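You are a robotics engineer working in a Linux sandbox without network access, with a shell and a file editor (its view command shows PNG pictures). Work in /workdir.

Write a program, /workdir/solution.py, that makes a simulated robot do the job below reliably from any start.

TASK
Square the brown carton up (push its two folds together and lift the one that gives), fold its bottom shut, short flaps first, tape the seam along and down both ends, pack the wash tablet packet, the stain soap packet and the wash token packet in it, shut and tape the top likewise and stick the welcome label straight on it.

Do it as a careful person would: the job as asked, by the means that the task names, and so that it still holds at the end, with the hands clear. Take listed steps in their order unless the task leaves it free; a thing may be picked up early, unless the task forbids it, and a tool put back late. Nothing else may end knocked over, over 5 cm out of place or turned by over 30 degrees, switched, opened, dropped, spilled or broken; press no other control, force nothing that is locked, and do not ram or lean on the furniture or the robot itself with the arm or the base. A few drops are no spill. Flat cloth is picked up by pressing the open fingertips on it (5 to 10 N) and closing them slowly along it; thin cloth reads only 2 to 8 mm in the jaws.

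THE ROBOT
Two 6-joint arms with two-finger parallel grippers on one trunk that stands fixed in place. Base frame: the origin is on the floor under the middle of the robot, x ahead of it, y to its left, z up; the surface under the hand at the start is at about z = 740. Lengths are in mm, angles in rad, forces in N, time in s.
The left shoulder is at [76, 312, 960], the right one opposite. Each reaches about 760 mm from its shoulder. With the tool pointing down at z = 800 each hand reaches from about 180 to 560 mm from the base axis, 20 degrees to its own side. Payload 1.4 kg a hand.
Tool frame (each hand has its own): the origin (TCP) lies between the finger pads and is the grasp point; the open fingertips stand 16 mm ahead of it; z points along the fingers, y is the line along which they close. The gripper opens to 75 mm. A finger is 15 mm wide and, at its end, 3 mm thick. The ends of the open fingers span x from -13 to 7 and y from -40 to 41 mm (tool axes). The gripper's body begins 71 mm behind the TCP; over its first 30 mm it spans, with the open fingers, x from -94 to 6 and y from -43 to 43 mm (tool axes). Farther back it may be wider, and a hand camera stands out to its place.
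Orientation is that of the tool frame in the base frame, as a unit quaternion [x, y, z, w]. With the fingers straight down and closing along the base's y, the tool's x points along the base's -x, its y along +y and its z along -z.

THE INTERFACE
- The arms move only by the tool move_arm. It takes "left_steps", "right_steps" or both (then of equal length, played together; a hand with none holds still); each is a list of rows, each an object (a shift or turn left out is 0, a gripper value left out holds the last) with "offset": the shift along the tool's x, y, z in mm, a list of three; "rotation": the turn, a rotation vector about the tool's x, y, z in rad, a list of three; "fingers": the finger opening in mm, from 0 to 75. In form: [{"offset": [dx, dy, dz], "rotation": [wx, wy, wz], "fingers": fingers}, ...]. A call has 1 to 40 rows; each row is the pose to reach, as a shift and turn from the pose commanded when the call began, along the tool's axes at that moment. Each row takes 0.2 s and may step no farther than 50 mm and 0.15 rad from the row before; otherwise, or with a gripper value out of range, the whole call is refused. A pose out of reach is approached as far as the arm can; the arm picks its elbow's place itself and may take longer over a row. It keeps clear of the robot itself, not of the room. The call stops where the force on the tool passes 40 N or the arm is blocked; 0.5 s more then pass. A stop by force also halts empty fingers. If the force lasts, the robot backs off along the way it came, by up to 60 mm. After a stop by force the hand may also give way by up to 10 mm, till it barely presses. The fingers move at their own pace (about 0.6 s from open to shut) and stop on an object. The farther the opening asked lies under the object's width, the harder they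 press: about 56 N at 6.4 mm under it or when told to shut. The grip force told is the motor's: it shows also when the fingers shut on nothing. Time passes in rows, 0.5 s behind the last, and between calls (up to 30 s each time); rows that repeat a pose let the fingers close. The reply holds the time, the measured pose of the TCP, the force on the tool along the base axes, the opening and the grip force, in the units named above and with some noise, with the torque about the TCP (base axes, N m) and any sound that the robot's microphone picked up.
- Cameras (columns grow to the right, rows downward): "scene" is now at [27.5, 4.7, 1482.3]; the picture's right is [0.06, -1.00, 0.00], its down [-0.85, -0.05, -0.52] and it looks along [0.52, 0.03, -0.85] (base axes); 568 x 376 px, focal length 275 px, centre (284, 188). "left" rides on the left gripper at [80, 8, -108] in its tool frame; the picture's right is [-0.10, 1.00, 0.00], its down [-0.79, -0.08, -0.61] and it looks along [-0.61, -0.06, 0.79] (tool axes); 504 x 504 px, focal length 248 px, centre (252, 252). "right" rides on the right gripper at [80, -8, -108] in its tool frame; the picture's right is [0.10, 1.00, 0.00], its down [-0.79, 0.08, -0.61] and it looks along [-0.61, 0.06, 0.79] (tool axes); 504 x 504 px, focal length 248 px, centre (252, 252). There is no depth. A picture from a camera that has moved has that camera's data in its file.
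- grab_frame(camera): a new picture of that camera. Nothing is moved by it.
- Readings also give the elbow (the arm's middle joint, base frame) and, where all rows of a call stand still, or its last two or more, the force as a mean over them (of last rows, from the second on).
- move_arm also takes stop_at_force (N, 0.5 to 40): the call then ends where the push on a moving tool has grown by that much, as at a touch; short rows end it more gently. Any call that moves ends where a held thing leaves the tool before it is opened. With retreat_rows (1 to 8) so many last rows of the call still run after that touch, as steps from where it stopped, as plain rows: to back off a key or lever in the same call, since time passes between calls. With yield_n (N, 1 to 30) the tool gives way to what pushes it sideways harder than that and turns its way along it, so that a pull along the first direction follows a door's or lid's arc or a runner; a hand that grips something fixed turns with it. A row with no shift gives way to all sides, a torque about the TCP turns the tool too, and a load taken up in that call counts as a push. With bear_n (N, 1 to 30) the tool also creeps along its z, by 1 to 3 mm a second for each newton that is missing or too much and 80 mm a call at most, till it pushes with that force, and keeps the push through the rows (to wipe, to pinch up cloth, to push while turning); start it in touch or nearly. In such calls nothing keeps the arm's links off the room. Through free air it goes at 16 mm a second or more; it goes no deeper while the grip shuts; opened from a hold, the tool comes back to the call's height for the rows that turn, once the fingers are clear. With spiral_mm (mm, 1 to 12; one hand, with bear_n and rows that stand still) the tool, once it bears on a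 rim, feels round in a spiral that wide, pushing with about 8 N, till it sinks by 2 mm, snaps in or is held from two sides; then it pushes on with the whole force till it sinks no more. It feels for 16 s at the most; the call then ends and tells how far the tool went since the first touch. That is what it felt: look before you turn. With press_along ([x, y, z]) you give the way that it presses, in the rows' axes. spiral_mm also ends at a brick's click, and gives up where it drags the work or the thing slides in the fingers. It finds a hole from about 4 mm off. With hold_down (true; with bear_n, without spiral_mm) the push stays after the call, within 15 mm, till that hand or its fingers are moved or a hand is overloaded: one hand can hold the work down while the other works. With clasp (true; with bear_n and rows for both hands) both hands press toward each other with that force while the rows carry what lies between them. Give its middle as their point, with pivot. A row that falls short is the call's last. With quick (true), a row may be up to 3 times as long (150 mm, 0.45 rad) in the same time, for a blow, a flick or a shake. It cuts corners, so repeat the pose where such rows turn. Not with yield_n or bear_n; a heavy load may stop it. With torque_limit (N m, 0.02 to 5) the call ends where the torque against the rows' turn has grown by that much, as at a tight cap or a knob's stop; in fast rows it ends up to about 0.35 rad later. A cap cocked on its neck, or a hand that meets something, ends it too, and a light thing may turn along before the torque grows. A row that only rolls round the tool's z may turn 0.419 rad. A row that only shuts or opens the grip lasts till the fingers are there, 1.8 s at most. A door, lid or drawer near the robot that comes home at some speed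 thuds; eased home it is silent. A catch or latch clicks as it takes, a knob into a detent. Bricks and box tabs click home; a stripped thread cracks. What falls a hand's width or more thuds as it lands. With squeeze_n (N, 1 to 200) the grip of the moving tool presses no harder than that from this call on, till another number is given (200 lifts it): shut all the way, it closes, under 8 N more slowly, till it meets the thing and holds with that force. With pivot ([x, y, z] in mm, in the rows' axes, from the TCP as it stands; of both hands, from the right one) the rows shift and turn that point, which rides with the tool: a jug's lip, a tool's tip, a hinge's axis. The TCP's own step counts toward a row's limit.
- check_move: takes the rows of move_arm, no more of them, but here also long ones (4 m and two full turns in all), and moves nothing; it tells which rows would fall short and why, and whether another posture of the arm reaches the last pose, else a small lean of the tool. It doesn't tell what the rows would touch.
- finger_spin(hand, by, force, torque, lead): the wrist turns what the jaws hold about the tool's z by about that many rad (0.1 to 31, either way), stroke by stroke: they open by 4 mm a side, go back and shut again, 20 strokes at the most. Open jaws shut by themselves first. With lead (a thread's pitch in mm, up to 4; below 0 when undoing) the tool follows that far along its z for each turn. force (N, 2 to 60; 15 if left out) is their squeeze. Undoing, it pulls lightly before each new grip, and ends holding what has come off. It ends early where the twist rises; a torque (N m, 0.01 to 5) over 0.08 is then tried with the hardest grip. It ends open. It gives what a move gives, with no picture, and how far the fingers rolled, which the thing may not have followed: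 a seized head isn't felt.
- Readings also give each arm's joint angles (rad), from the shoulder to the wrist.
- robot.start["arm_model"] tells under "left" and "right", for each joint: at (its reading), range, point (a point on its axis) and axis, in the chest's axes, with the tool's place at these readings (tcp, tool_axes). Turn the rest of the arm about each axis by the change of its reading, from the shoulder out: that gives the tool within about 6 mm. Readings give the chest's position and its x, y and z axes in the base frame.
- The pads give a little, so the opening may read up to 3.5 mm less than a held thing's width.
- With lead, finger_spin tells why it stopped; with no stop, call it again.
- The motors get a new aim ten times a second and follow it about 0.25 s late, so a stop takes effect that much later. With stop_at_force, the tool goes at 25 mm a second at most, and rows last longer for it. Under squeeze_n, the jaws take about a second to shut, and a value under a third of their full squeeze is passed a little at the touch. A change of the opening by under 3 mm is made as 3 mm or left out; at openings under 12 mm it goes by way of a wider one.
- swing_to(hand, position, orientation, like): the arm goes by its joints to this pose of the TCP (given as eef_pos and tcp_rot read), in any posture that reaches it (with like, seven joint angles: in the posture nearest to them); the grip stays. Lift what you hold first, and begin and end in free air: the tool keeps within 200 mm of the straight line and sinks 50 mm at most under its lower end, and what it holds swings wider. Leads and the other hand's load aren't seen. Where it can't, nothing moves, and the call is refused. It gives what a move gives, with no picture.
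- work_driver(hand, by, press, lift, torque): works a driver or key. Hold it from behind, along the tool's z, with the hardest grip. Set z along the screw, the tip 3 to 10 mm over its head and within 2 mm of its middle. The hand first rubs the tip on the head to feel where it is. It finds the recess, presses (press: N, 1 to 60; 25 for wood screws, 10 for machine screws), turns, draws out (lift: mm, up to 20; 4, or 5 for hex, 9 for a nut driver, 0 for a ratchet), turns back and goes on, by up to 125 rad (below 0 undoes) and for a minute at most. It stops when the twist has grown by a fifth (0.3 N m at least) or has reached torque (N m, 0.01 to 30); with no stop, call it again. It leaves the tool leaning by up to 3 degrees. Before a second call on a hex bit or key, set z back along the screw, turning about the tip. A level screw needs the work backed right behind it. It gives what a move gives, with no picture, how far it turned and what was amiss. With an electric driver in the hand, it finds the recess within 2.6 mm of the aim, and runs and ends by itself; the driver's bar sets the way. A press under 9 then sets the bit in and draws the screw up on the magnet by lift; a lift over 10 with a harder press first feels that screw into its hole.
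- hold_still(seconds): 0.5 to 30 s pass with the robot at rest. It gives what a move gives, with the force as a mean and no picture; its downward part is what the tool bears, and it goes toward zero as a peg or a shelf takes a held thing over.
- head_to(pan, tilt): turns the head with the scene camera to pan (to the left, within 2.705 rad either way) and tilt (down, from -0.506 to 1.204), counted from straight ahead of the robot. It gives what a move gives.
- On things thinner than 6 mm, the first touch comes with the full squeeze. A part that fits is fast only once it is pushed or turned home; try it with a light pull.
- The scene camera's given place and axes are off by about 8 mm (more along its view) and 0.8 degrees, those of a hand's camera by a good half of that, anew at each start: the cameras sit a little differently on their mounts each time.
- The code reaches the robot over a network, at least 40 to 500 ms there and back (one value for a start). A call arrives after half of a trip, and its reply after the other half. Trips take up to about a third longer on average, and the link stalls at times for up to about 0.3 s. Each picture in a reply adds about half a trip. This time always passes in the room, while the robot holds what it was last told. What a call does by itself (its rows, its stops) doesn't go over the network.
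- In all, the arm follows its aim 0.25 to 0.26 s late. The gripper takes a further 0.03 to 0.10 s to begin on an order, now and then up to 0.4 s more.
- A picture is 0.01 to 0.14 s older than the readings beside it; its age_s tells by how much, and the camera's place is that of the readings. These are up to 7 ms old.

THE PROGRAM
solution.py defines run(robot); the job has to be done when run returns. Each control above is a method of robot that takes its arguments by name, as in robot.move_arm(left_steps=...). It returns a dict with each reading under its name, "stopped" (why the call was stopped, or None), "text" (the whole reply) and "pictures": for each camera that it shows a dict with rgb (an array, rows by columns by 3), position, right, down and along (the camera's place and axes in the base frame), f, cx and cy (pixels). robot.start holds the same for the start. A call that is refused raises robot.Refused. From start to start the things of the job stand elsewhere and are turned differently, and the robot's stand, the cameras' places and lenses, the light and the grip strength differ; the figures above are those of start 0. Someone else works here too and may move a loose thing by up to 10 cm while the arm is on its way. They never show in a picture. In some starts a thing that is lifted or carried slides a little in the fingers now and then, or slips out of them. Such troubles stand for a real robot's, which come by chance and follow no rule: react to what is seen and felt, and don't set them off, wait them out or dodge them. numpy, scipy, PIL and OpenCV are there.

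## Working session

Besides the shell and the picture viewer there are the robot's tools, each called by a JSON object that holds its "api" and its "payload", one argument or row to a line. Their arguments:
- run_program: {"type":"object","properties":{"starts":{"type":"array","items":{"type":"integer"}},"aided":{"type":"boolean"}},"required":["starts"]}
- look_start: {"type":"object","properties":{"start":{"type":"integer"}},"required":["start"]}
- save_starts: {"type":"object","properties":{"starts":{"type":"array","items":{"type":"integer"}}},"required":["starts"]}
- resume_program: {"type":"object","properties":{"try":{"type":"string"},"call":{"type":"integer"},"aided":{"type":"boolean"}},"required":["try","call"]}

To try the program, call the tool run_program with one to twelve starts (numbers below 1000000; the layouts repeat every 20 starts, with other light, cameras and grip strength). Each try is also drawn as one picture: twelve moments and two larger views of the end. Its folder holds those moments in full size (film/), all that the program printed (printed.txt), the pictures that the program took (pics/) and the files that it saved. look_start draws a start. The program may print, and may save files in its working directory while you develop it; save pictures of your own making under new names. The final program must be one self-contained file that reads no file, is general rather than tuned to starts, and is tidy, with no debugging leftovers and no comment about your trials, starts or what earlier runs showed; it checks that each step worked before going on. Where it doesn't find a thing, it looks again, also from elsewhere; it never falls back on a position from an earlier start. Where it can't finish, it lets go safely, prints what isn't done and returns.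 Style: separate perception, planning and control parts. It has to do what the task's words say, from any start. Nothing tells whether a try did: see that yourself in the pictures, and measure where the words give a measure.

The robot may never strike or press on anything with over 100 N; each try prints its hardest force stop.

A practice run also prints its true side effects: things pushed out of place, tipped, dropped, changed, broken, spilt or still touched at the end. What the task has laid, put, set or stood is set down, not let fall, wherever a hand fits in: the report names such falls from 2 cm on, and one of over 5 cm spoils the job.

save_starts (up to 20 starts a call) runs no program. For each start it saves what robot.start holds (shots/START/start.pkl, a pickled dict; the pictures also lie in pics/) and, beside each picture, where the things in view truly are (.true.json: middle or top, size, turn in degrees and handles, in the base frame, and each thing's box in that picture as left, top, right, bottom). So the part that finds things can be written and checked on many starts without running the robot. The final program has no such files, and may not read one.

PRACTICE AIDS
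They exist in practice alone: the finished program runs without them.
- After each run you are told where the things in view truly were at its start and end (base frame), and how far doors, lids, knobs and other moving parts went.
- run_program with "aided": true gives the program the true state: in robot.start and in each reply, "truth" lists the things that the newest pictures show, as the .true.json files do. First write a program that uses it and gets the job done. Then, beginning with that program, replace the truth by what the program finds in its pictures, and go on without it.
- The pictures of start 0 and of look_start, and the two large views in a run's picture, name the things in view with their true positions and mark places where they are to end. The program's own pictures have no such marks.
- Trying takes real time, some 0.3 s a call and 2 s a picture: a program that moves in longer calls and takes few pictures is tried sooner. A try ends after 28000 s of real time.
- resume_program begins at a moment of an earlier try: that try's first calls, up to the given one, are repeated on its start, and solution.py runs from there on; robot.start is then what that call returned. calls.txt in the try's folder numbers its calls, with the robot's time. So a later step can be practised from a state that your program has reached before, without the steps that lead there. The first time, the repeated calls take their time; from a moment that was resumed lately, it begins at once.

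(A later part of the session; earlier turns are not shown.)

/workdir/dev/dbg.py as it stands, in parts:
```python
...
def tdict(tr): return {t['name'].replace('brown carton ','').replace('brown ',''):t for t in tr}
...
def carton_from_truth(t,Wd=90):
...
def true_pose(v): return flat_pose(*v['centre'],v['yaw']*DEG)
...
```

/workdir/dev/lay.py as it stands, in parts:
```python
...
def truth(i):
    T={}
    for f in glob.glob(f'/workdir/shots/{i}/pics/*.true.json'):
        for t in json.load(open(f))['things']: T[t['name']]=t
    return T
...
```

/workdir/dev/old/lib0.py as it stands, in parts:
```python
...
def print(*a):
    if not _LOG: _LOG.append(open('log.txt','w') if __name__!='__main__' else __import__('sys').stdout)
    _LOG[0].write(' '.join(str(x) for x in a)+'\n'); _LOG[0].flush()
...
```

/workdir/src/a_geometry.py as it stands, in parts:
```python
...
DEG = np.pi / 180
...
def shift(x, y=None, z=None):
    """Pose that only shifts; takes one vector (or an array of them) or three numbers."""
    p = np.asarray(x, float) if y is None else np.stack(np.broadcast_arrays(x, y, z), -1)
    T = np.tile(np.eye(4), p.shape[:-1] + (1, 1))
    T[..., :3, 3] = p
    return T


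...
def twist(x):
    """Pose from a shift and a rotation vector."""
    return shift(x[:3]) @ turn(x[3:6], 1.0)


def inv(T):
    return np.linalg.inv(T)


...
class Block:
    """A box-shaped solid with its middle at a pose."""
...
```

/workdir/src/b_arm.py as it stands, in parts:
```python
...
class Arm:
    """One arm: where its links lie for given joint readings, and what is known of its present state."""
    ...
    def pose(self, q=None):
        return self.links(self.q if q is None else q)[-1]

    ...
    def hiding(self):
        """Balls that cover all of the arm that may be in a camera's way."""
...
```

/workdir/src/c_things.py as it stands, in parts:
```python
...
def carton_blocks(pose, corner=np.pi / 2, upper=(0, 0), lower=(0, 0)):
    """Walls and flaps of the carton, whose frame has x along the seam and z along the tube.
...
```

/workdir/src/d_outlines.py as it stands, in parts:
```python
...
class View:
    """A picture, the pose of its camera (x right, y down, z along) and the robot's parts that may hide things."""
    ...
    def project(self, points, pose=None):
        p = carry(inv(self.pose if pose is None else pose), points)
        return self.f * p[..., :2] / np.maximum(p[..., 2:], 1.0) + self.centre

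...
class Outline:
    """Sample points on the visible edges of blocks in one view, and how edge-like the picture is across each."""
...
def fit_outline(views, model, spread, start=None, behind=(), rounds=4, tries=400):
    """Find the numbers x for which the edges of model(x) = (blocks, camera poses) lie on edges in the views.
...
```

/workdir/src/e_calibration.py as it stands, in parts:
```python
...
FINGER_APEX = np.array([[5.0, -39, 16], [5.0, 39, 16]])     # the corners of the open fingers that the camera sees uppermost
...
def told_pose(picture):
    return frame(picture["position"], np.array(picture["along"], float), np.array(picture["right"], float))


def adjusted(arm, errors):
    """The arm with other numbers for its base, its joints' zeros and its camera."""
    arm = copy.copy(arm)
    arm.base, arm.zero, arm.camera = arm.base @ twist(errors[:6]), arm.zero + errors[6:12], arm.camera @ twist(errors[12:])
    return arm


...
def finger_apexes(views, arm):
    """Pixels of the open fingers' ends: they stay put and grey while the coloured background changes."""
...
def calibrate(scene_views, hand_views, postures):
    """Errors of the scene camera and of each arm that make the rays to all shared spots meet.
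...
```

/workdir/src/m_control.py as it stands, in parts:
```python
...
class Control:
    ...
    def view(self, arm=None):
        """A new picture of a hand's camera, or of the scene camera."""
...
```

{"api": "run_program", "payload": {
  "starts": [0,1,2,3,4,5,6,7,8,9],
  "aided": true
}}

```text
start 0: the program ran to its end; ended at 90 s after 49 calls; force stops 0; side effects: none; picture: runs/055_start0/film.png
truly, at the start (base frame, mm): brown carton middle [422.0, -38.0, 742.0], turned 7.0 degrees; wash tablet packet middle [613.0, 256.0, 758.0], turned -152.0 degrees; brown carton inside top [427.0, -82.0, 818.0], turned 7.0 degrees; stain soap packet middle [381.0, 224.0, 755.0], turned -80.0 degrees; wash token packet middle [487.0, 267.0, 755.0], turned -64.0 degrees; welcome label middle [566.0, -255.0, 815.0], turned -84.0 degrees; brown carton left wall middle [387.0, -42.0, 748.0], turned to 2.0 degrees (shut 90.0, open 0.0); brown carton left bottom flap middle [396.0, -126.0, 748.0], turned to 0.0 degrees (shut 90.0, open 0.0); brown carton front bottom flap middle [432.0, -126.0, 742.0], turned to 0.0 degrees (shut 90.0, open 0.0); brown carton left top flap middle [377.0, 42.0, 748.0], turned to 0.0 degrees (shut 90.0, open 0.0); brown carton front top flap middle [412.0, 50.0, 742.0], turned to 0.0 degrees (shut 90.0, open 0.0); brown carton back wall middle [571.0, -21.0, 751.0], turned to 178.0 degrees (shut 90.0, open 0.0); brown carton back bottom flap middle [581.0, -109.0, 751.0], turned to 0.0 degrees (shut 90.0, open 0.0); brown carton back top flap middle [560.0, 67.0, 751.0], turned to 0.0 degrees (shut 90.0, open 0.0); label feeder middle [592.0, -252.0, 777.0], turned -84.0 degrees; brown carton right top flap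 middle [596.0, 67.0, 744.0], turned to -0.0 degrees (shut 90.0, open 0.0)
truly, at the end (base frame, mm): wash tablet packet middle [613.0, 256.0, 758.0], turned -152.0 degrees; brown carton inside top [427.0, -82.0, 818.0], turned 7.0 degrees; stain soap packet middle [381.0, 224.0, 755.0], turned -80.0 degrees; wash token packet middle [487.0, 267.0, 755.0], turned -64.0 degrees; welcome label middle [566.0, -255.0, 815.0], turned -84.0 degrees; red tape gun middle [428.0, -510.0, 769.0], turned -5.0 degrees
truly, parts that move: brown carton left wall turns from 90 (shut) to 0 (open) degrees: 2 at the start, 2 to 2 on the way, 2 at the end; brown carton left bottom flap turns from 90 (shut) to 0 (open) degrees: 0 at the start, 0 to 0 on the way, 0 at the end; brown carton front bottom flap turns from 90 (shut) to 0 (open) degrees: 0 at the start, 0 to 0 on the way, 0 at the end; brown carton left top flap turns from 90 (shut) to 0 (open) degrees: 0 at the start, 0 to 0 on the way, 0 at the end; brown carton front top flap turns from 90 (shut) to 0 (open) degrees: 0 at the start, 0 to 0 on the way, 0 at the end; brown carton back wall turns from 90 (shut) to 0 (open) degrees: 178 at the start, 178 to 178 on the way, 178 at the end; brown carton back bottom flap turns from 90 (shut) to 0 (open) degrees: 0 at the start, 0 to 0 on the way, 0 at the end; brown carton back top flap turns from 90 (shut) to 0 (open) degrees: 0 at the start, 0 to 0 on the way, 0 at the end

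start 1: the program ran to its end; ended at 89 s after 49 calls; force stops 0; side effects: none; picture: runs/055_start1/film.png
truly, at the start (base frame, mm): brown carton middle [287.0, 55.0, 742.0], turned -76.0 degrees; wash tablet packet middle [471.0, 342.0, 758.0], turned 126.0 degrees; brown carton inside top [244.0, 44.0, 818.0], turned -76.0 degrees; stain soap packet middle [250.0, 331.0, 755.0], turned -26.0 degrees; wash token packet middle [440.0, 140.0, 755.0], turned 70.0 degrees; welcome label middle [464.0, -340.0, 815.0], turned -85.0 degrees; brown carton back wall middle [324.0, -90.0, 751.0], turned to 178.0 degrees (shut 90.0, open 0.0); brown carton back bottom flap middle [238.0, -112.0, 751.0], turned to 0.0 degrees (shut 90.0, open 0.0); brown carton front bottom flap middle [201.0, 33.0, 742.0], turned to 0.0 degrees (shut 90.0, open 0.0); brown carton back top flap middle [410.0, -68.0, 751.0], turned to 0.0 degrees (shut 90.0, open 0.0); brown carton left wall middle [278.0, 89.0, 748.0], turned to 2.0 degrees (shut 90.0, open 0.0); brown carton left bottom flap middle [196.0, 68.0, 748.0], turned to 0.0 degrees (shut 90.0, open 0.0); brown carton left top flap middle [360.0, 110.0, 748.0], turned to 0.0 degrees (shut 90.0, open 0.0); brown carton front top flap middle [373.0, 77.0, 742.0], turned to 0.0 degrees (shut 90.0, open 0.0); leaflet middle [664.0, 40.0, 873.0], turned -94.0 degrees; label feeder middle [490.0, -338.0, 777.0], turned -85.0 degrees
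truly, at the end (base frame, mm): wash tablet packet middle [471.0, 342.0, 758.0], turned 126.0 degrees; brown carton inside top [244.0, 44.0, 818.0], turned -76.0 degrees; stain soap packet middle [250.0, 331.0, 755.0], turned -26.0 degrees; wash token packet middle [440.0, 140.0, 755.0], turned 70.0 degrees; welcome label middle [464.0, -340.0, 815.0], turned -85.0 degrees; red tape gun middle [436.0, -517.0, 769.0], turned -7.0 degrees; label feeder middle [490.0, -338.0, 777.0], turned -85.0 degrees
truly, parts that move: brown carton back wall turns from 90 (shut) to 0 (open) degrees: 178 at the start, 178 to 178 on the way, 178 at the end; brown carton back bottom flap turns from 90 (shut) to 0 (open) degrees: 0 at the start, 0 to 0 on the way, 0 at the end; brown carton front bottom flap turns from 90 (shut) to 0 (open) degrees: 0 at the start, 0 to 0 on the way, 0 at the end; brown carton back top flap turns from 90 (shut) to 0 (open) degrees: 0 at the start, 0 to 0 on the way, 0 at the end; brown carton left wall turns from 90 (shut) to 0 (open) degrees: 2 at the start, 2 to 2 on the way, 2 at the end; brown carton left bottom flap turns from 90 (shut) to 0 (open) degrees: 0 at the start, 0 to 0 on the way, 0 at the end; brown carton left top flap turns from 90 (shut) to 0 (open) degrees: 0 at the start, 0 to 0 on the way, 0 at the end; brown carton front top flap turns from 90 (shut) to 0 (open) degrees: 0 at the start, 0 to 0 on the way, 0 at the end

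start 2: the program ran to its end; ended at 96 s after 49 calls; force stops 0; side effects: none; picture: runs/055_start2/film.png
truly, at the start (base frame, mm): brown carton middle [334.0, 103.0, 742.0], turned -88.0 degrees; wash tablet packet middle [406.0, 318.0, 758.0], turned 73.0 degrees; brown carton inside top [289.0, 102.0, 818.0], turned -88.0 degrees; stain soap packet middle [351.0, 425.0, 755.0], turned -156.0 degrees; wash token packet middle [246.0, 266.0, 755.0], turned -65.0 degrees; welcome label middle [516.0, -228.0, 815.0], turned -92.0 degrees; brown carton back bottom flap middle [249.0, -49.0, 751.0], turned to 0.0 degrees (shut 90.0, open 0.0); brown carton back wall middle [338.0, -47.0, 751.0], turned to 178.0 degrees (shut 90.0, open 0.0); brown carton front bottom flap middle [245.0, 101.0, 742.0], turned to 0.0 degrees (shut 90.0, open 0.0); brown carton left bottom flap middle [248.0, 136.0, 748.0], turned to 0.0 degrees (shut 90.0, open 0.0); brown carton left wall middle [333.0, 138.0, 748.0], turned to 2.0 degrees (shut 90.0, open 0.0); brown carton back top flap middle [427.0, -44.0, 751.0], turned to 0.0 degrees (shut 90.0, open 0.0); brown carton front top flap middle [422.0, 106.0, 742.0], turned to 0.0 degrees (shut 90.0, open 0.0); brown carton left top flap middle [417.0, 141.0, 748.0], turned to 0.0 degrees (shut 90.0, open 0.0); leaflet middle [645.0, 157.0, 873.0], turned -80.0 degrees; label feeder middle [542.0, -229.0, 777.0], turned -92.0 degrees
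truly, at the end (base frame, mm): wash tablet packet middle [406.0, 318.0, 758.0], turned 73.0 degrees; brown carton inside top [289.0, 102.0, 818.0], turned -88.0 degrees; stain soap packet middle [351.0, 425.0, 755.0], turned -156.0 degrees; wash token packet middle [246.0, 266.0, 755.0], turned -65.0 degrees; welcome label middle [516.0, -228.0, 815.0], turned -92.0 degrees; red tape gun middle [474.0, -407.0, 769.0], turned -2.0 degrees
truly, parts that move: brown carton back bottom flap turns from 90 (shut) to 0 (open) degrees: 0 at the start, 0 to 0 on the way, 0 at the end; brown carton back wall turns from 90 (shut) to 0 (open) degrees: 178 at the start, 178 to 178 on the way, 178 at the end; brown carton front bottom flap turns from 90 (shut) to 0 (open) degrees: 0 at the start, 0 to 0 on the way, 0 at the end; brown carton left bottom flap turns from 90 (shut) to 0 (open) degrees: 0 at the start, 0 to 0 on the way, 0 at the end; brown carton left wall turns from 90 (shut) to 0 (open) degrees: 2 at the start, 2 to 2 on the way, 2 at the end; brown carton back top flap turns from 90 (shut) to 0 (open) degrees: 0 at the start, 0 to 0 on the way, 0 at the end; brown carton front top flap turns from 90 (shut) to 0 (open) degrees: 0 at the start, 0 to 0 on the way, 0 at the end; brown carton left top flap turns from 90 (shut) to 0 (open) degrees: 0 at the start, 0 to 0 on the way, 0 at the end

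start 3: the program ran to its end; ended at 77 s after 49 calls; force stops 0; side effects: none; picture: runs/055_start3/film.png
truly, at the start (base frame, mm): brown carton middle [343.0, 122.0, 742.0], turned -92.0 degrees; wash tablet packet middle [589.0, 393.0, 758.0], turned 78.0 degrees; brown carton inside top [298.0, 124.0, 818.0], turned -92.0 degrees; stain soap packet middle [597.0, 152.0, 755.0], turned -116.0 degrees; wash token packet middle [431.0, 313.0, 755.0], turned -158.0 degrees; welcome label middle [426.0, -238.0, 815.0], turned -89.0 degrees; red tape gun middle [397.0, -412.0, 769.0], turned -12.0 degrees; label feeder middle [452.0, -238.0, 777.0], turned -89.0 degrees; brown carton right wall middle [337.0, -63.0, 744.0], turned to 2.0 degrees (shut 90.0, open 0.0); brown carton right bottom flap middle [252.0, -60.0, 744.0], turned to -0.0 degrees (shut 90.0, open 0.0); brown carton right top flap middle [422.0, -65.0, 744.0], turned to -0.0 degrees (shut 90.0, open 0.0); brown carton back wall middle [338.0, -28.0, 751.0], turned to 178.0 degrees (shut 90.0, open 0.0); brown carton back bottom flap middle [249.0, -25.0, 751.0], turned to 0.0 degrees (shut 90.0, open 0.0); brown carton back top flap middle [427.0, -30.0, 751.0], turned to 0.0 degrees (shut 90.0, open 0.0)
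truly, at the end (base frame, mm): wash tablet packet middle [589.0, 393.0, 758.0], turned 78.0 degrees; brown carton inside top [298.0, 124.0, 818.0], turned -92.0 degrees; stain soap packet middle [597.0, 152.0, 755.0], turned -116.0 degrees; wash token packet middle [431.0, 313.0, 755.0], turned -158.0 degrees; welcome label middle [426.0, -238.0, 815.0], turned -89.0 degrees; red tape gun middle [397.0, -412.0, 769.0], turned -12.0 degrees
truly, parts that move: brown carton right wall turns from 90 (shut) to 0 (open) degrees: 2 at the start, 2 to 2 on the way, 2 at the end; brown carton right bottom flap turns from 90 (shut) to 0 (open) degrees: -0 at the start, -0 to -0 on the way, -0 at the end; brown carton right top flap turns from 90 (shut) to 0 (open) degrees: -0 at the start, -0 to -0 on the way, -0 at the end; brown carton back wall turns from 90 (shut) to 0 (open) degrees: 178 at the start, 178 to 178 on the way, 178 at the end; brown carton back bottom flap turns from 90 (shut) to 0 (open) degrees: 0 at the start, 0 to 0 on the way, 0 at the end; brown carton back top flap turns from 90 (shut) to 0 (open) degrees: 0 at the start, 0 to 0 on the way, 0 at the end; brown carton front top flap turns from 90 (shut) to 0 (open) degrees: 0 at the start, 0 to 0 on the way, 0 at the end; brown carton front bottom flap turns from 90 (shut) to 0 (open) degrees: 0 at the start, 0 to 0 on the way, 0 at the end

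start 4: the program ran to its end; ended at 95 s after 49 calls; force stops 0; side effects: none; picture: runs/055_start4/film.png
truly, at the start (base frame, mm): brown carton middle [322.0, -10.0, 742.0], turned -108.0 degrees; wash tablet packet middle [298.0, 231.0, 758.0], turned -72.0 degrees; brown carton inside top [280.0, 4.0, 818.0], turned -108.0 degrees; stain soap packet middle [359.0, 350.0, 755.0], turned 21.0 degrees; wash token packet middle [541.0, 126.0, 755.0], turned -7.0 degrees; welcome label middle [517.0, -298.0, 815.0], turned -104.0 degrees; brown carton left wall middle [333.0, 23.0, 748.0], turned to 2.0 degrees (shut 90.0, open 0.0); brown carton back wall middle [276.0, -153.0, 751.0], turned to 178.0 degrees (shut 90.0, open 0.0); brown carton left bottom flap middle [252.0, 50.0, 748.0], turned to 0.0 degrees (shut 90.0, open 0.0); brown carton back bottom flap middle [191.0, -125.0, 751.0], turned to 0.0 degrees (shut 90.0, open 0.0); brown carton front bottom flap middle [238.0, 17.0, 742.0], turned to 0.0 degrees (shut 90.0, open 0.0); brown carton back top flap middle [360.0, -180.0, 751.0], turned to 0.0 degrees (shut 90.0, open 0.0); brown carton left top flap middle [414.0, -3.0, 748.0], turned to 0.0 degrees (shut 90.0, open 0.0); brown carton front top flap middle [407.0, -38.0, 742.0], turned to 0.0 degrees (shut 90.0, open 0.0); leaflet middle [711.0, 16.0, 873.0], turned -89.0 degrees; label feeder middle [542.0, -305.0, 777.0], turned -104.0 degrees
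truly, at the end (base frame, mm): brown carton middle [322.0, -10.0, 742.0], turned -108.0 degrees; wash tablet packet middle [298.0, 231.0, 758.0], turned -72.0 degrees; brown carton inside top [280.0, 4.0, 818.0], turned -108.0 degrees; stain soap packet middle [359.0, 350.0, 755.0], turned 21.0 degrees; wash token packet middle [541.0, 126.0, 755.0], turned -7.0 degrees; welcome label middle [517.0, -298.0, 815.0], turned -104.0 degrees; red tape gun middle [348.0, -518.0, 769.0], turned 2.0 degrees
truly, parts that move: brown carton left wall turns from 90 (shut) to 0 (open) degrees: 2 at the start, 2 to 2 on the way, 2 at the end; brown carton back wall turns from 90 (shut) to 0 (open) degrees: 178 at the start, 178 to 178 on the way, 178 at the end; brown carton left bottom flap turns from 90 (shut) to 0 (open) degrees: 0 at the start, 0 to 0 on the way, 0 at the end; brown carton back bottom flap turns from 90 (shut) to 0 (open) degrees: 0 at the start, 0 to 0 on the way, 0 at the end; brown carton front bottom flap turns from 90 (shut) to 0 (open) degrees: 0 at the start, 0 to 0 on the way, 0 at the end; brown carton back top flap turns from 90 (shut) to 0 (open) degrees: 0 at the start, 0 to 0 on the way, 0 at the end; brown carton left top flap turns from 90 (shut) to 0 (open) degrees: 0 at the start, 0 to 0 on the way, 0 at the end; brown carton front top flap turns from 90 (shut) to 0 (open) degrees: 0 at the start, 0 to 0 on the way, 0 at the end

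start 5: the program ran to its end; ended at 99 s after 49 calls; force stops 0; side effects: none; picture: runs/055_start5/film.png
truly, at the start (base frame, mm): brown carton middle [345.0, 70.0, 742.0], turned -90.0 degrees; wash tablet packet middle [429.0, 314.0, 758.0], turned -83.0 degrees; brown carton inside top [300.0, 70.0, 818.0], turned -90.0 degrees; stain soap packet middle [321.0, 269.0, 755.0], turned 101.0 degrees; wash token packet middle [545.0, 335.0, 755.0], turned 8.0 degrees; welcome label middle [440.0, -285.0, 815.0], turned -90.0 degrees; brown carton back bottom flap middle [256.0, -80.0, 751.0], turned to 0.0 degrees (shut 90.0, open 0.0); brown carton back wall middle [345.0, -80.0, 751.0], turned to 178.0 degrees (shut 90.0, open 0.0); brown carton front bottom flap middle [256.0, 70.0, 742.0], turned to 0.0 degrees (shut 90.0, open 0.0); brown carton left bottom flap middle [260.0, 105.0, 748.0], turned to 0.0 degrees (shut 90.0, open 0.0); brown carton left wall middle [345.0, 105.0, 748.0], turned to 2.0 degrees (shut 90.0, open 0.0); brown carton back top flap middle [434.0, -80.0, 751.0], turned to 0.0 degrees (shut 90.0, open 0.0); brown carton front top flap middle [434.0, 70.0, 742.0], turned to 0.0 degrees (shut 90.0, open 0.0); brown carton left top flap middle [430.0, 105.0, 748.0], turned to 0.0 degrees (shut 90.0, open 0.0); label feeder middle [466.0, -285.0, 777.0], turned -90.0 degrees; leaflet middle [684.0, 50.0, 873.0], turned -90.0 degrees
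truly, at the end (base frame, mm): brown carton middle [345.0, 70.0, 742.0], turned -90.0 degrees; wash tablet packet middle [429.0, 314.0, 758.0], turned -83.0 degrees; brown carton inside top [300.0, 70.0, 818.0], turned -90.0 degrees; stain soap packet middle [321.0, 269.0, 755.0], turned 101.0 degrees; wash token packet middle [545.0, 335.0, 755.0], turned 8.0 degrees; welcome label middle [440.0, -285.0, 815.0], turned -90.0 degrees; red tape gun middle [354.0, -438.0, 769.0], turned -2.0 degrees
truly, parts that move: brown carton back bottom flap turns from 90 (shut) to 0 (open) degrees: 0 at the start, 0 to 0 on the way, 0 at the end; brown carton back wall turns from 90 (shut) to 0 (open) degrees: 178 at the start, 178 to 178 on the way, 178 at the end; brown carton front bottom flap turns from 90 (shut) to 0 (open) degrees: 0 at the start, 0 to 0 on the way, 0 at the end; brown carton left bottom flap turns from 90 (shut) to 0 (open) degrees: 0 at the start, 0 to 0 on the way, 0 at the end; brown carton left wall turns from 90 (shut) to 0 (open) degrees: 2 at the start, 2 to 2 on the way, 2 at the end; brown carton back top flap turns from 90 (shut) to 0 (open) degrees: 0 at the start, 0 to 0 on the way, 0 at the end; brown carton front top flap turns from 90 (shut) to 0 (open) degrees: 0 at the start, 0 to 0 on the way, 0 at the end; brown carton left top flap turns from 90 (shut) to 0 (open) degrees: 0 at the start, 0 to 0 on the way, 0 at the end

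start 6: the program ran to its end; ended at 82 s after 49 calls; force stops 0; side effects: none; picture: runs/055_start6/film.png
truly, at the start (base frame, mm): brown carton middle [282.0, 65.0, 742.0], turned -63.0 degrees; wash tablet packet middle [458.0, 297.0, 758.0], turned -94.0 degrees; brown carton inside top [242.0, 45.0, 818.0], turned -63.0 degrees; stain soap packet middle [273.0, 295.0, 755.0], turned -131.0 degrees; wash token packet middle [517.0, 146.0, 755.0], turned -36.0 degrees; welcome label middle [402.0, -262.0, 815.0], turned -114.0 degrees; brown carton back bottom flap middle [270.0, -108.0, 751.0], turned to 0.0 degrees (shut 90.0, open 0.0); brown carton back wall middle [349.0, -69.0, 751.0], turned to 178.0 degrees (shut 90.0, open 0.0); brown carton front bottom flap middle [202.0, 25.0, 742.0], turned to 0.0 degrees (shut 90.0, open 0.0); brown carton left bottom flap middle [190.0, 59.0, 748.0], turned to 0.0 degrees (shut 90.0, open 0.0); brown carton left wall middle [266.0, 97.0, 748.0], turned to 2.0 degrees (shut 90.0, open 0.0); brown carton left top flap middle [342.0, 135.0, 748.0], turned to 0.0 degrees (shut 90.0, open 0.0); brown carton back top flap middle [428.0, -29.0, 751.0], turned to 0.0 degrees (shut 90.0, open 0.0); brown carton front top flap middle [361.0, 105.0, 742.0], turned to 0.0 degrees (shut 90.0, open 0.0); label feeder middle [426.0, -272.0, 777.0], turned -114.0 degrees
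truly, at the end (base frame, mm): wash tablet packet middle [458.0, 297.0, 758.0], turned -94.0 degrees; brown carton inside top [242.0, 45.0, 818.0], turned -63.0 degrees; stain soap packet middle [273.0, 295.0, 755.0], turned -131.0 degrees; wash token packet middle [517.0, 146.0, 755.0], turned -36.0 degrees; welcome label middle [402.0, -262.0, 815.0], turned -114.0 degrees; red tape gun middle [416.0, -441.0, 769.0], turned 0.0 degrees; label feeder middle [426.0, -272.0, 777.0], turned -114.0 degrees
truly, parts that move: brown carton back bottom flap turns from 90 (shut) to 0 (open) degrees: 0 at the start, 0 to 0 on the way, 0 at the end; brown carton back wall turns from 90 (shut) to 0 (open) degrees: 178 at the start, 178 to 178 on the way, 178 at the end; brown carton front bottom flap turns from 90 (shut) to 0 (open) degrees: 0 at the start, 0 to 0 on the way, 0 at the end; brown carton left bottom flap turns from 90 (shut) to 0 (open) degrees: 0 at the start, 0 to 0 on the way, 0 at the end; brown carton left wall turns from 90 (shut) to 0 (open) degrees: 2 at the start, 2 to 2 on the way, 2 at the end; brown carton left top flap turns from 90 (shut) to 0 (open) degrees: 0 at the start, 0 to 0 on the way, 0 at the end; brown carton back top flap turns from 90 (shut) to 0 (open) degrees: 0 at the start, 0 to 0 on the way, 0 at the end; brown carton front top flap turns from 90 (shut) to 0 (open) degrees: 0 at the start, 0 to 0 on the way, 0 at the end

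start 7: the program ran to its end; ended at 82 s after 49 calls; force stops 0; side effects: none; picture: runs/055_start7/film.png
truly, at the start (base frame, mm): brown carton middle [390.0, 8.0, 742.0], turned -74.0 degrees; wash tablet packet middle [590.0, 48.0, 758.0], turned -78.0 degrees; brown carton inside top [347.0, -4.0, 818.0], turned -74.0 degrees; stain soap packet middle [366.0, 242.0, 755.0], turned -95.0 degrees; wash token packet middle [494.0, 202.0, 755.0], turned 11.0 degrees; welcome label middle [596.0, -309.0, 815.0], turned -103.0 degrees; brown carton back bottom flap middle [346.0, -161.0, 751.0], turned to 0.0 degrees (shut 90.0, open 0.0); brown carton front bottom flap middle [305.0, -16.0, 742.0], turned to 0.0 degrees (shut 90.0, open 0.0); brown carton back wall middle [431.0, -136.0, 751.0], turned to 178.0 degrees (shut 90.0, open 0.0); brown carton left bottom flap middle [299.0, 18.0, 748.0], turned to 0.0 degrees (shut 90.0, open 0.0); brown carton left wall middle [381.0, 42.0, 748.0], turned to 2.0 degrees (shut 90.0, open 0.0); brown carton left top flap middle [462.0, 65.0, 748.0], turned to 0.0 degrees (shut 90.0, open 0.0); brown carton back top flap middle [517.0, -112.0, 751.0], turned to 0.0 degrees (shut 90.0, open 0.0); brown carton front top flap middle [476.0, 32.0, 742.0], turned to 0.0 degrees (shut 90.0, open 0.0); label feeder middle [622.0, -315.0, 777.0], turned -103.0 degrees
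truly, at the end (base frame, mm): brown carton middle [390.0, 8.0, 742.0], turned -74.0 degrees; wash tablet packet middle [590.0, 48.0, 758.0], turned -78.0 degrees; brown carton inside top [347.0, -4.0, 818.0], turned -74.0 degrees; stain soap packet middle [366.0, 242.0, 755.0], turned -95.0 degrees; wash token packet middle [494.0, 202.0, 755.0], turned 11.0 degrees; welcome label middle [596.0, -309.0, 815.0], turned -103.0 degrees; red tape gun middle [456.0, -511.0, 769.0], turned 3.0 degrees
truly, parts that move: brown carton back bottom flap turns from 90 (shut) to 0 (open) degrees: 0 at the start, 0 to 0 on the way, 0 at the end; brown carton front bottom flap turns from 90 (shut) to 0 (open) degrees: 0 at the start, 0 to 0 on the way, 0 at the end; brown carton back wall turns from 90 (shut) to 0 (open) degrees: 178 at the start, 178 to 178 on the way, 178 at the end; brown carton left bottom flap turns from 90 (shut) to 0 (open) degrees: 0 at the start, 0 to 0 on the way, 0 at the end; brown carton left wall turns from 90 (shut) to 0 (open) degrees: 2 at the start, 2 to 2 on the way, 2 at the end; brown carton left top flap turns from 90 (shut) to 0 (open) degrees: 0 at the start, 0 to 0 on the way, 0 at the end; brown carton back top flap turns from 90 (shut) to 0 (open) degrees: 0 at the start, 0 to 0 on the way, 0 at the end; brown carton front top flap turns from 90 (shut) to 0 (open) degrees: 0 at the start, 0 to 0 on the way, 0 at the end

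start 8: the program ran to its end; ended at 89 s after 49 calls; force stops 0; side effects: none; picture: runs/055_start8/film.png
truly, at the start (base frame, mm): brown carton middle [476.0, 97.0, 742.0], turned -90.0 degrees; wash tablet packet middle [575.0, 414.0, 758.0], turned -31.0 degrees; brown carton inside top [431.0, 97.0, 818.0], turned -90.0 degrees; stain soap packet middle [348.0, 355.0, 755.0], turned 94.0 degrees; wash token packet middle [683.0, 122.0, 755.0], turned -36.0 degrees; welcome label middle [590.0, -235.0, 815.0], turned -90.0 degrees; brown carton back bottom flap middle [387.0, -53.0, 751.0], turned to 0.0 degrees (shut 90.0, open 0.0); brown carton left bottom flap middle [391.0, 132.0, 748.0], turned to 0.0 degrees (shut 90.0, open 0.0); brown carton left wall middle [476.0, 132.0, 748.0], turned to 2.0 degrees (shut 90.0, open 0.0); brown carton front bottom flap middle [387.0, 97.0, 742.0], turned to 0.0 degrees (shut 90.0, open 0.0); brown carton back wall middle [476.0, -53.0, 751.0], turned to 178.0 degrees (shut 90.0, open 0.0); brown carton left top flap middle [561.0, 132.0, 748.0], turned to 0.0 degrees (shut 90.0, open 0.0); brown carton front top flap middle [565.0, 97.0, 742.0], turned to 0.0 degrees (shut 90.0, open 0.0); brown carton back top flap middle [564.0, -53.0, 751.0], turned to 0.0 degrees (shut 90.0, open 0.0)
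truly, at the end (base frame, mm): brown carton middle [476.0, 97.0, 742.0], turned -90.0 degrees; wash tablet packet middle [575.0, 414.0, 758.0], turned -31.0 degrees; brown carton inside top [431.0, 97.0, 818.0], turned -90.0 degrees; stain soap packet middle [348.0, 355.0, 755.0], turned 94.0 degrees; wash token packet middle [683.0, 122.0, 755.0], turned -36.0 degrees; welcome label middle [590.0, -235.0, 815.0], turned -90.0 degrees; red tape gun middle [504.0, -388.0, 769.0], turned -2.0 degrees
truly, parts that move: brown carton back bottom flap turns from 90 (shut) to 0 (open) degrees: 0 at the start, 0 to 0 on the way, 0 at the end; brown carton left bottom flap turns from 90 (shut) to 0 (open) degrees: 0 at the start, 0 to 0 on the way, 0 at the end; brown carton left wall turns from 90 (shut) to 0 (open) degrees: 2 at the start, 2 to 2 on the way, 2 at the end; brown carton front bottom flap turns from 90 (shut) to 0 (open) degrees: 0 at the start, 0 to 0 on the way, 0 at the end; brown carton back wall turns from 90 (shut) to 0 (open) degrees: 178 at the start, 178 to 178 on the way, 178 at the end; brown carton left top flap turns from 90 (shut) to 0 (open) degrees: 0 at the start, 0 to 0 on the way, 0 at the end; brown carton front top flap turns from 90 (shut) to 0 (open) degrees: 0 at the start, 0 to 0 on the way, 0 at the end; brown carton back top flap turns from 90 (shut) to 0 (open) degrees: 0 at the start, 0 to 0 on the way, 0 at the end

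start 9: the program ran to its end; ended at 80 s after 49 calls; force stops 0; side effects: none; picture: runs/055_start9/film.png
truly, at the start (base frame, mm): brown carton middle [343.0, 38.0, 742.0], turned -77.0 degrees; wash tablet packet middle [454.0, 390.0, 758.0], turned 51.0 degrees; brown carton inside top [299.0, 29.0, 818.0], turned -77.0 degrees; stain soap packet middle [581.0, 218.0, 755.0], turned -74.0 degrees; wash token packet middle [429.0, 257.0, 755.0], turned 173.0 degrees; welcome label middle [575.0, -240.0, 815.0], turned -100.0 degrees; brown carton back bottom flap middle [289.0, -127.0, 751.0], turned to 0.0 degrees (shut 90.0, open 0.0); brown carton front bottom flap middle [256.0, 19.0, 742.0], turned to 0.0 degrees (shut 90.0, open 0.0); brown carton back wall middle [376.0, -108.0, 751.0], turned to 178.0 degrees (shut 90.0, open 0.0); brown carton left bottom flap middle [252.0, 54.0, 748.0], turned to 0.0 degrees (shut 90.0, open 0.0); brown carton left wall middle [335.0, 73.0, 748.0], turned to 2.0 degrees (shut 90.0, open 0.0); brown carton back top flap middle [462.0, -88.0, 751.0], turned to 0.0 degrees (shut 90.0, open 0.0); brown carton front top flap middle [429.0, 58.0, 742.0], turned to 0.0 degrees (shut 90.0, open 0.0); brown carton left top flap middle [418.0, 91.0, 748.0], turned to 0.0 degrees (shut 90.0, open 0.0); label feeder middle [601.0, -245.0, 777.0], turned -100.0 degrees
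truly, at the end (base frame, mm): wash tablet packet middle [454.0, 390.0, 758.0], turned 51.0 degrees; brown carton inside top [299.0, 29.0, 818.0], turned -77.0 degrees; stain soap packet middle [581.0, 218.0, 755.0], turned -74.0 degrees; wash token packet middle [429.0, 257.0, 755.0], turned 173.0 degrees; welcome label middle [575.0, -240.0, 815.0], turned -100.0 degrees; red tape gun middle [454.0, -474.0, 769.0], turned -15.0 degrees
truly, parts that move: brown carton back bottom flap turns from 90 (shut) to 0 (open) degrees: 0 at the start, 0 to 0 on the way, 0 at the end; brown carton front bottom flap turns from 90 (shut) to 0 (open) degrees: 0 at the start, 0 to 0 on the way, 0 at the end; brown carton back wall turns from 90 (shut) to 0 (open) degrees: 178 at the start, 178 to 178 on the way, 178 at the end; brown carton left bottom flap turns from 90 (shut) to 0 (open) degrees: 0 at the start, 0 to 0 on the way, 0 at the end; brown carton left wall turns from 90 (shut) to 0 (open) degrees: 2 at the start, 2 to 2 on the way, 2 at the end; brown carton back top flap turns from 90 (shut) to 0 (open) degrees: 0 at the start, 0 to 0 on the way, 0 at the end; brown carton front top flap turns from 90 (shut) to 0 (open) degrees: 0 at the start, 0 to 0 on the way, 0 at the end; brown carton left top flap turns from 90 (shut) to 0 (open) degrees: 0 at the start, 0 to 0 on the way, 0 at the end
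```

```bash
cd /workdir/dev; cat > base.py <<'E'
import glob,sys,pickle
exec(''.join(open(f).read() for f in sorted(glob.glob('/workdir/src/[a-y]_*.py')))+open('/workdir/dev/dbg.py').read()); DRY[0]=True
def draw(view,blocks,behind=(),k=1,col=(0,255,0),im=None):
    if im is None: im=cv2.resize(view.raw[...,::-1],None,fx=k,fy=k,interpolation=cv2.INTER_CUBIC)
    o=Outline(view,view.pose,blocks,behind,2,spacing=4)
    for p,f in zip(o.pixels,o.free): cv2.circle(im,tuple(((p+.5)*k-.5).round().astype(int).tolist()),1 if k>1.5 else 0,col if f else (255,0,255),-1)
    return im
def mont(I,cols,f='/tmp/a.png'):
    h=max(i.shape[0] for i in I); w=max(i.shape[1] for i in I); I=[np.pad(i,((0,h-i.shape[0]),(0,w-i.shape[1]),(0,0))) for i in I]; I+=[I[0]*0]*(-len(I)%cols)
    cv2.imwrite(f,np.vstack([np.hstack(I[i:i+cols]) for i in range(0,len(I),cols)]))
def survey_data(st):
    d=pickle.load(open(sorted(glob.glob(f'/workdir/runs/*_start{st}/data.pkl'))[-1],'rb')); arms=[Arm('left'),Arm('right')]
    for a in arms: a.camera=d['mount'][a.name]
    d['truth']={**tdict(__import__('lay').truth(st).values()),**d['truth']}
    return d,arms
def views_of(d,arms,cam=np.eye(4)):
    V={'scene':[],'left':[],'right':[]}
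    for s in d['shots']:
        for a in arms: a.q=s['q'][a.name]
        a=[a for a in arms if a.name==s['cam']]
        V[s['cam']].append(View(s['pic'],a[0].pose()@a[0].camera if a else told_pose(s['pic'])@cam,np.concatenate([a.hiding() for a in arms])))
    return V
def true_blocks(t):
    T,W,_=carton_from_truth(t)
    return carton_blocks(T,W*DEG)+[Block(true_pose(v),v['size'],n) for n,v in t.items() if 'packet' in n]
E
cat > k1.py <<'E'
exec(open('/workdir/dev/base.py').read())
R=[]
for st in map(int,sys.argv[1:]):
    d,arms=survey_data(st); V=views_of(d,arms); t0=time.time()
    cam,err,share=calibrate(V['scene'][:1],{a:V[a.name] for a in arms},{a:[s['q'][a.name] for s in d['shots'] if s['cam']==a.name] for a in arms})
    new=[adjusted(a,err[a]) for a in arms]; tips=[finger_apexes(V[a.name],a) for a in arms]; t1=time.time()-t0
    V=views_of(d,new,cam); B=true_blocks(d['truth']); out=[]; c=shift(450,50,750)
    for n in V:
        x,H,f=fit_outline(V[n],lambda x:(B,[c@twist(x)@inv(c)@v.pose for v in V[n]]),[8,8,8,.015,.015,.015],tries=100); out+=[n[0],x[:3],x[3:]/DEG]
    print(st,'%.2f %.0fs'%(share,t1),*out)
    for a,n,tp in zip(arms,new,tips): e=err[a]; print('      ',e[:3],e[3:6]/DEG,e[6:12]/DEG,e[12:15],e[15:]/DEG,'tips',(V['left'][0].project(FINGER_APEX,n.camera)-tp).ravel())
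    pickle.dump(dict(cam=cam,arms=new,tips=tips),open(f'k/{st}.pkl','wb'))
E
python3 k1.py 0 1 2 3 4 > /tmp/o1 & python3 k1.py 5 6 7 8 9 >/tmp/o2; wait; cat /tmp/o1 /tmp/o2
```

```text
0 0.64 5s s [12.7  9.7 -4.7] [ 0.7 -0.5  0.7] l [ 8.9  8.2 -0.1] [ 0.5 -0.3  0.8] r [ 9.4  9.3 -0.3] [ 0.3 -0.4  0.6]
       [-8.   2.1  1.6] [-0.  -0.3 -0. ] [ 0.5  0.8 -0.  -1.5 -1.2  1.1] [ 9.6 -1.9 -0. ] [-0.4  0.4 -0.1] tips [4.5 2.5 0.3 2.1]
       [ 5.4 -0.9 -1.9] [-0.2  0.4  0. ] [ 0.2 -0.  -0.3  4.1  3.3 -0.2] [3.4 5.  2.3] [0.2 0.2 0. ] tips [ 3.3  4.  -3.   4.8]
1 0.64 7s s [-2.6  4.4  3.8] [ 0.8 -0.5  0.4] l [-4.6  3.5  7.8] [ 0.7 -1.3  0.5] r [-4.2  4.3  6.9] [ 0.2 -1.5  0.2]
       [ 3.  -1.7 -0.2] [ 0.1  0.4 -0. ] [ 0.6  0.7 -0.1 -1.3  0.8  0.5] [3.1 3.1 7.3] [-0.3  0.1 -0. ] tips [-0.1  0.8 -4.6  1.5]
       [ 6.1  1.  -0.9] [-0.1 -0.2  0. ] [ 0.2  1.3 -0.   0.3  1.8 -1.6] [0.3 0.3 9.1] [-0.1 -0.1 -0.1] tips [ 2.8 -1.3 -2.  -1.1]
2 0.61 6s s [ 5.9 -4.9  1. ] [ 0.1 -0.2 -0.3] l [ 7.  -4.7 -0.3] [ 0.2 -0.7 -0.3] r [ 6.9 -3.8  0.1] [ 0.  -0.9 -0.5]
       [-4.3  3.2  2.5] [-0.1  0.1 -0. ] [ 0.4  0.5 -0.1  0.3  2.4  1.9] [-1.7  0.6 -8. ] [-0.2 -0.1 -0. ] tips [3.8 1.1 1.2 1. ]
       [ 9.2 -0.8 -1.6] [-0.2 -0.3 -0. ] [-0.4  0.9 -0.6  3.3 -2.4 -0.3] [-4.   3.  -6.3] [-0.4 -0.7 -0.4] tips [ 1.7  3.7 -1.4  3.5]
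3 0.66 6s s [10.7  2.1 -1. ] [ 0.7 -1.   0.2] l [8.5 1.1 3.8] [ 0.5 -1.2  0.1] r [8.  2.4 4.7] [ 0.  -1.  -0.1]
       [ 7.7 -4.5 -2. ] [ 0.4 -0.1 -0. ] [ 0.3  1.   0.1  3.3  0.7 -6.2] [ 0.   1.2 -1.4] [-0.4 -0.1 -0. ] tips [ 2.3 -1.8 -0.3 -0.5]
       [-3.3  2.2  2.7] [-0.2 -0.   0. ] [ 0.4  0.9  0.5  0.5  2.2 -1.7] [-0.4 -2.5  0.6] [0.  0.1 0.1] tips [ 3.  -0.9  0.7 -0.6]
4 0.70 6s s [ 6.2 -1.   0.7] [ 0.1 -0.3 -0.1] l [ 7.5 -1.1  0.9] [-0.1 -0.7 -0.1] r [ 6.7 -1.2  1.7] [ 0.1 -0.6  0.1]
       [ 6.  -1.2  0.1] [ 0.1 -0.1  0. ] [-0.2  0.5  0.1  2.7  0.1 -3. ] [ 0.1 -2.8 -8.3] [0.1 0.1 0.1] tips [ 3.5  1.3 -0.2  2.3]
       [ 4.2  4.  -1. ] [-0.1  0.1  0. ] [ 0.6  0.4  0.   2.3  2.4 -0.8] [-0.4  1.9  8.3] [0.  0.1 0.1] tips [ 4.3  3.5 -1.3  3.3]
5 0.70 7s s [ 2.8 -4.7 -1.6] [ 0.5 -0.  -0.2] l [-2.3 -6.2  4.1] [ 0.2 -0.9 -0.6] r [-2.6 -5.1  4. ] [ 0.2 -0.5 -0.6]
       [ 3.3  0.9 -0.4] [ 0.2 -0.3  0. ] [-0.7  0.7  0.6 -0.9 -0.8 -2.1] [ 2.2 -2.8  4.5] [ 0.1 -0.4 -0.4] tips [ 1.3  2.2 -3.5  3.4]
       [-11.   -1.    1.7] [0.  0.2 0. ] [ 0.7  1.  -0.3 -4.2  0.6 -1.4] [ 0.9 -1.8 -4.7] [0.  0.1 0. ] tips [-1.9  2.7 -4.9  1.7]
6 0.68 5s s [2.6 4.7 3.5] [ 0.4 -0.2  0.5] l [0.9 5.7 3.4] [ 0.3 -1.1  0.3] r [0.5 5.5 3.6] [ 0.4 -1.2  0.1]
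       [-3.3  2.1  1.8] [ 0.1 -0.1 -0. ] [ 0.   0.5  0.5 -1.9 -1.3  2.8] [-1.9 -1.3 -3.4] [0.  0.1 0.1] tips [ 2.1  0.2 -7.   1.9]
       [ 0.4 -3.1 -1.3] [-0.2  0.1 -0. ] [-0.4  0.9 -0.4  0.4 -0.   0. ] [-3.8 -3.7 -5.1] [0.2 0.1 0.2] tips [ 2.2 -0.3 -1.6 -0.9]
7 0.75 8s s [-5.8  2.4  4.8] [0.4 0.2 0.3] l [-6.7  1.1  4.7] [ 0.3 -0.7  0.3] r [-6.6  2.3  4.1] [ 0.3 -0.9  0.2]
       [-6.2  3.8  0.3] [0.2 0.2 0. ] [-0.2  0.4  0.  -4.5 -1.2  4.4] [-0.4  0.5  3.2] [-0.5 -0.1 -0.1] tips [ 0.6  1.3 -8.   4.7]
       [ 4.7 -3.8 -0.1] [-0.2 -0.2 -0. ] [-0.6  1.2  0.3 -1.6 -1.4 -0.7] [ 0.8 -1.2 -2.2] [-0.1  0.2  0.1] tips [ 0.8 -0.1 -4.6 -0.9]
8 0.67 8s s [ 6.4 -5.7  1.6] [ 0.8  0.5 -0.4] l [ 6.1 -6.  -0.5] [ 0.2 -0.5 -0.6] r [ 6.4 -5.1 -0.3] [ 0.  -0.4 -0.6]
       [ 6.6 -1.5 -1.6] [ 0.4 -0.4 -0. ] [0.1 0.6 0.1 3.5 2.3 0.2] [ 2.3 -5.5 -8. ] [-0.  -0.2 -0.2] tips [-0.8 -1.  -3.2 -0.5]
       [-7.   0.1  2.2] [-0.1 -0.   0. ] [ 0.2  0.7  0.  -1.2 -0.5  0.4] [ 0.2 -0.1  3.9] [-0.1  0.   0. ] tips [ 2.5 -2.9 -1.7 -1.7]
9 0.65 6s s [-1.9  5.5 -1.5] [ 0.8 -0.3  1. ] l [-3.9  4.8  0.6] [ 0.4 -0.7  0.8] r [-3.7  5.6  0.1] [ 0.1 -1.   0.7]
       [-16.2   2.    1.9] [0.1 0.1 0. ] [-0.1  0.1 -0.3 -5.1 -2.8 -1.2] [4.5 2.3 6.9] [0.  0.3 0.1] tips [-1.7  1.5 -2.9  2.1]
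       [ 8.4 -1.4 -0.2] [-0.3 -0.4 -0. ] [-0.7  1.1 -0.5  2.9  0.1 -0.4] [ 0.8  0.4 -7.2] [ 0.  -0.2 -0.2] tips [ 1.  -1.3 -1.8 -2.4]
```

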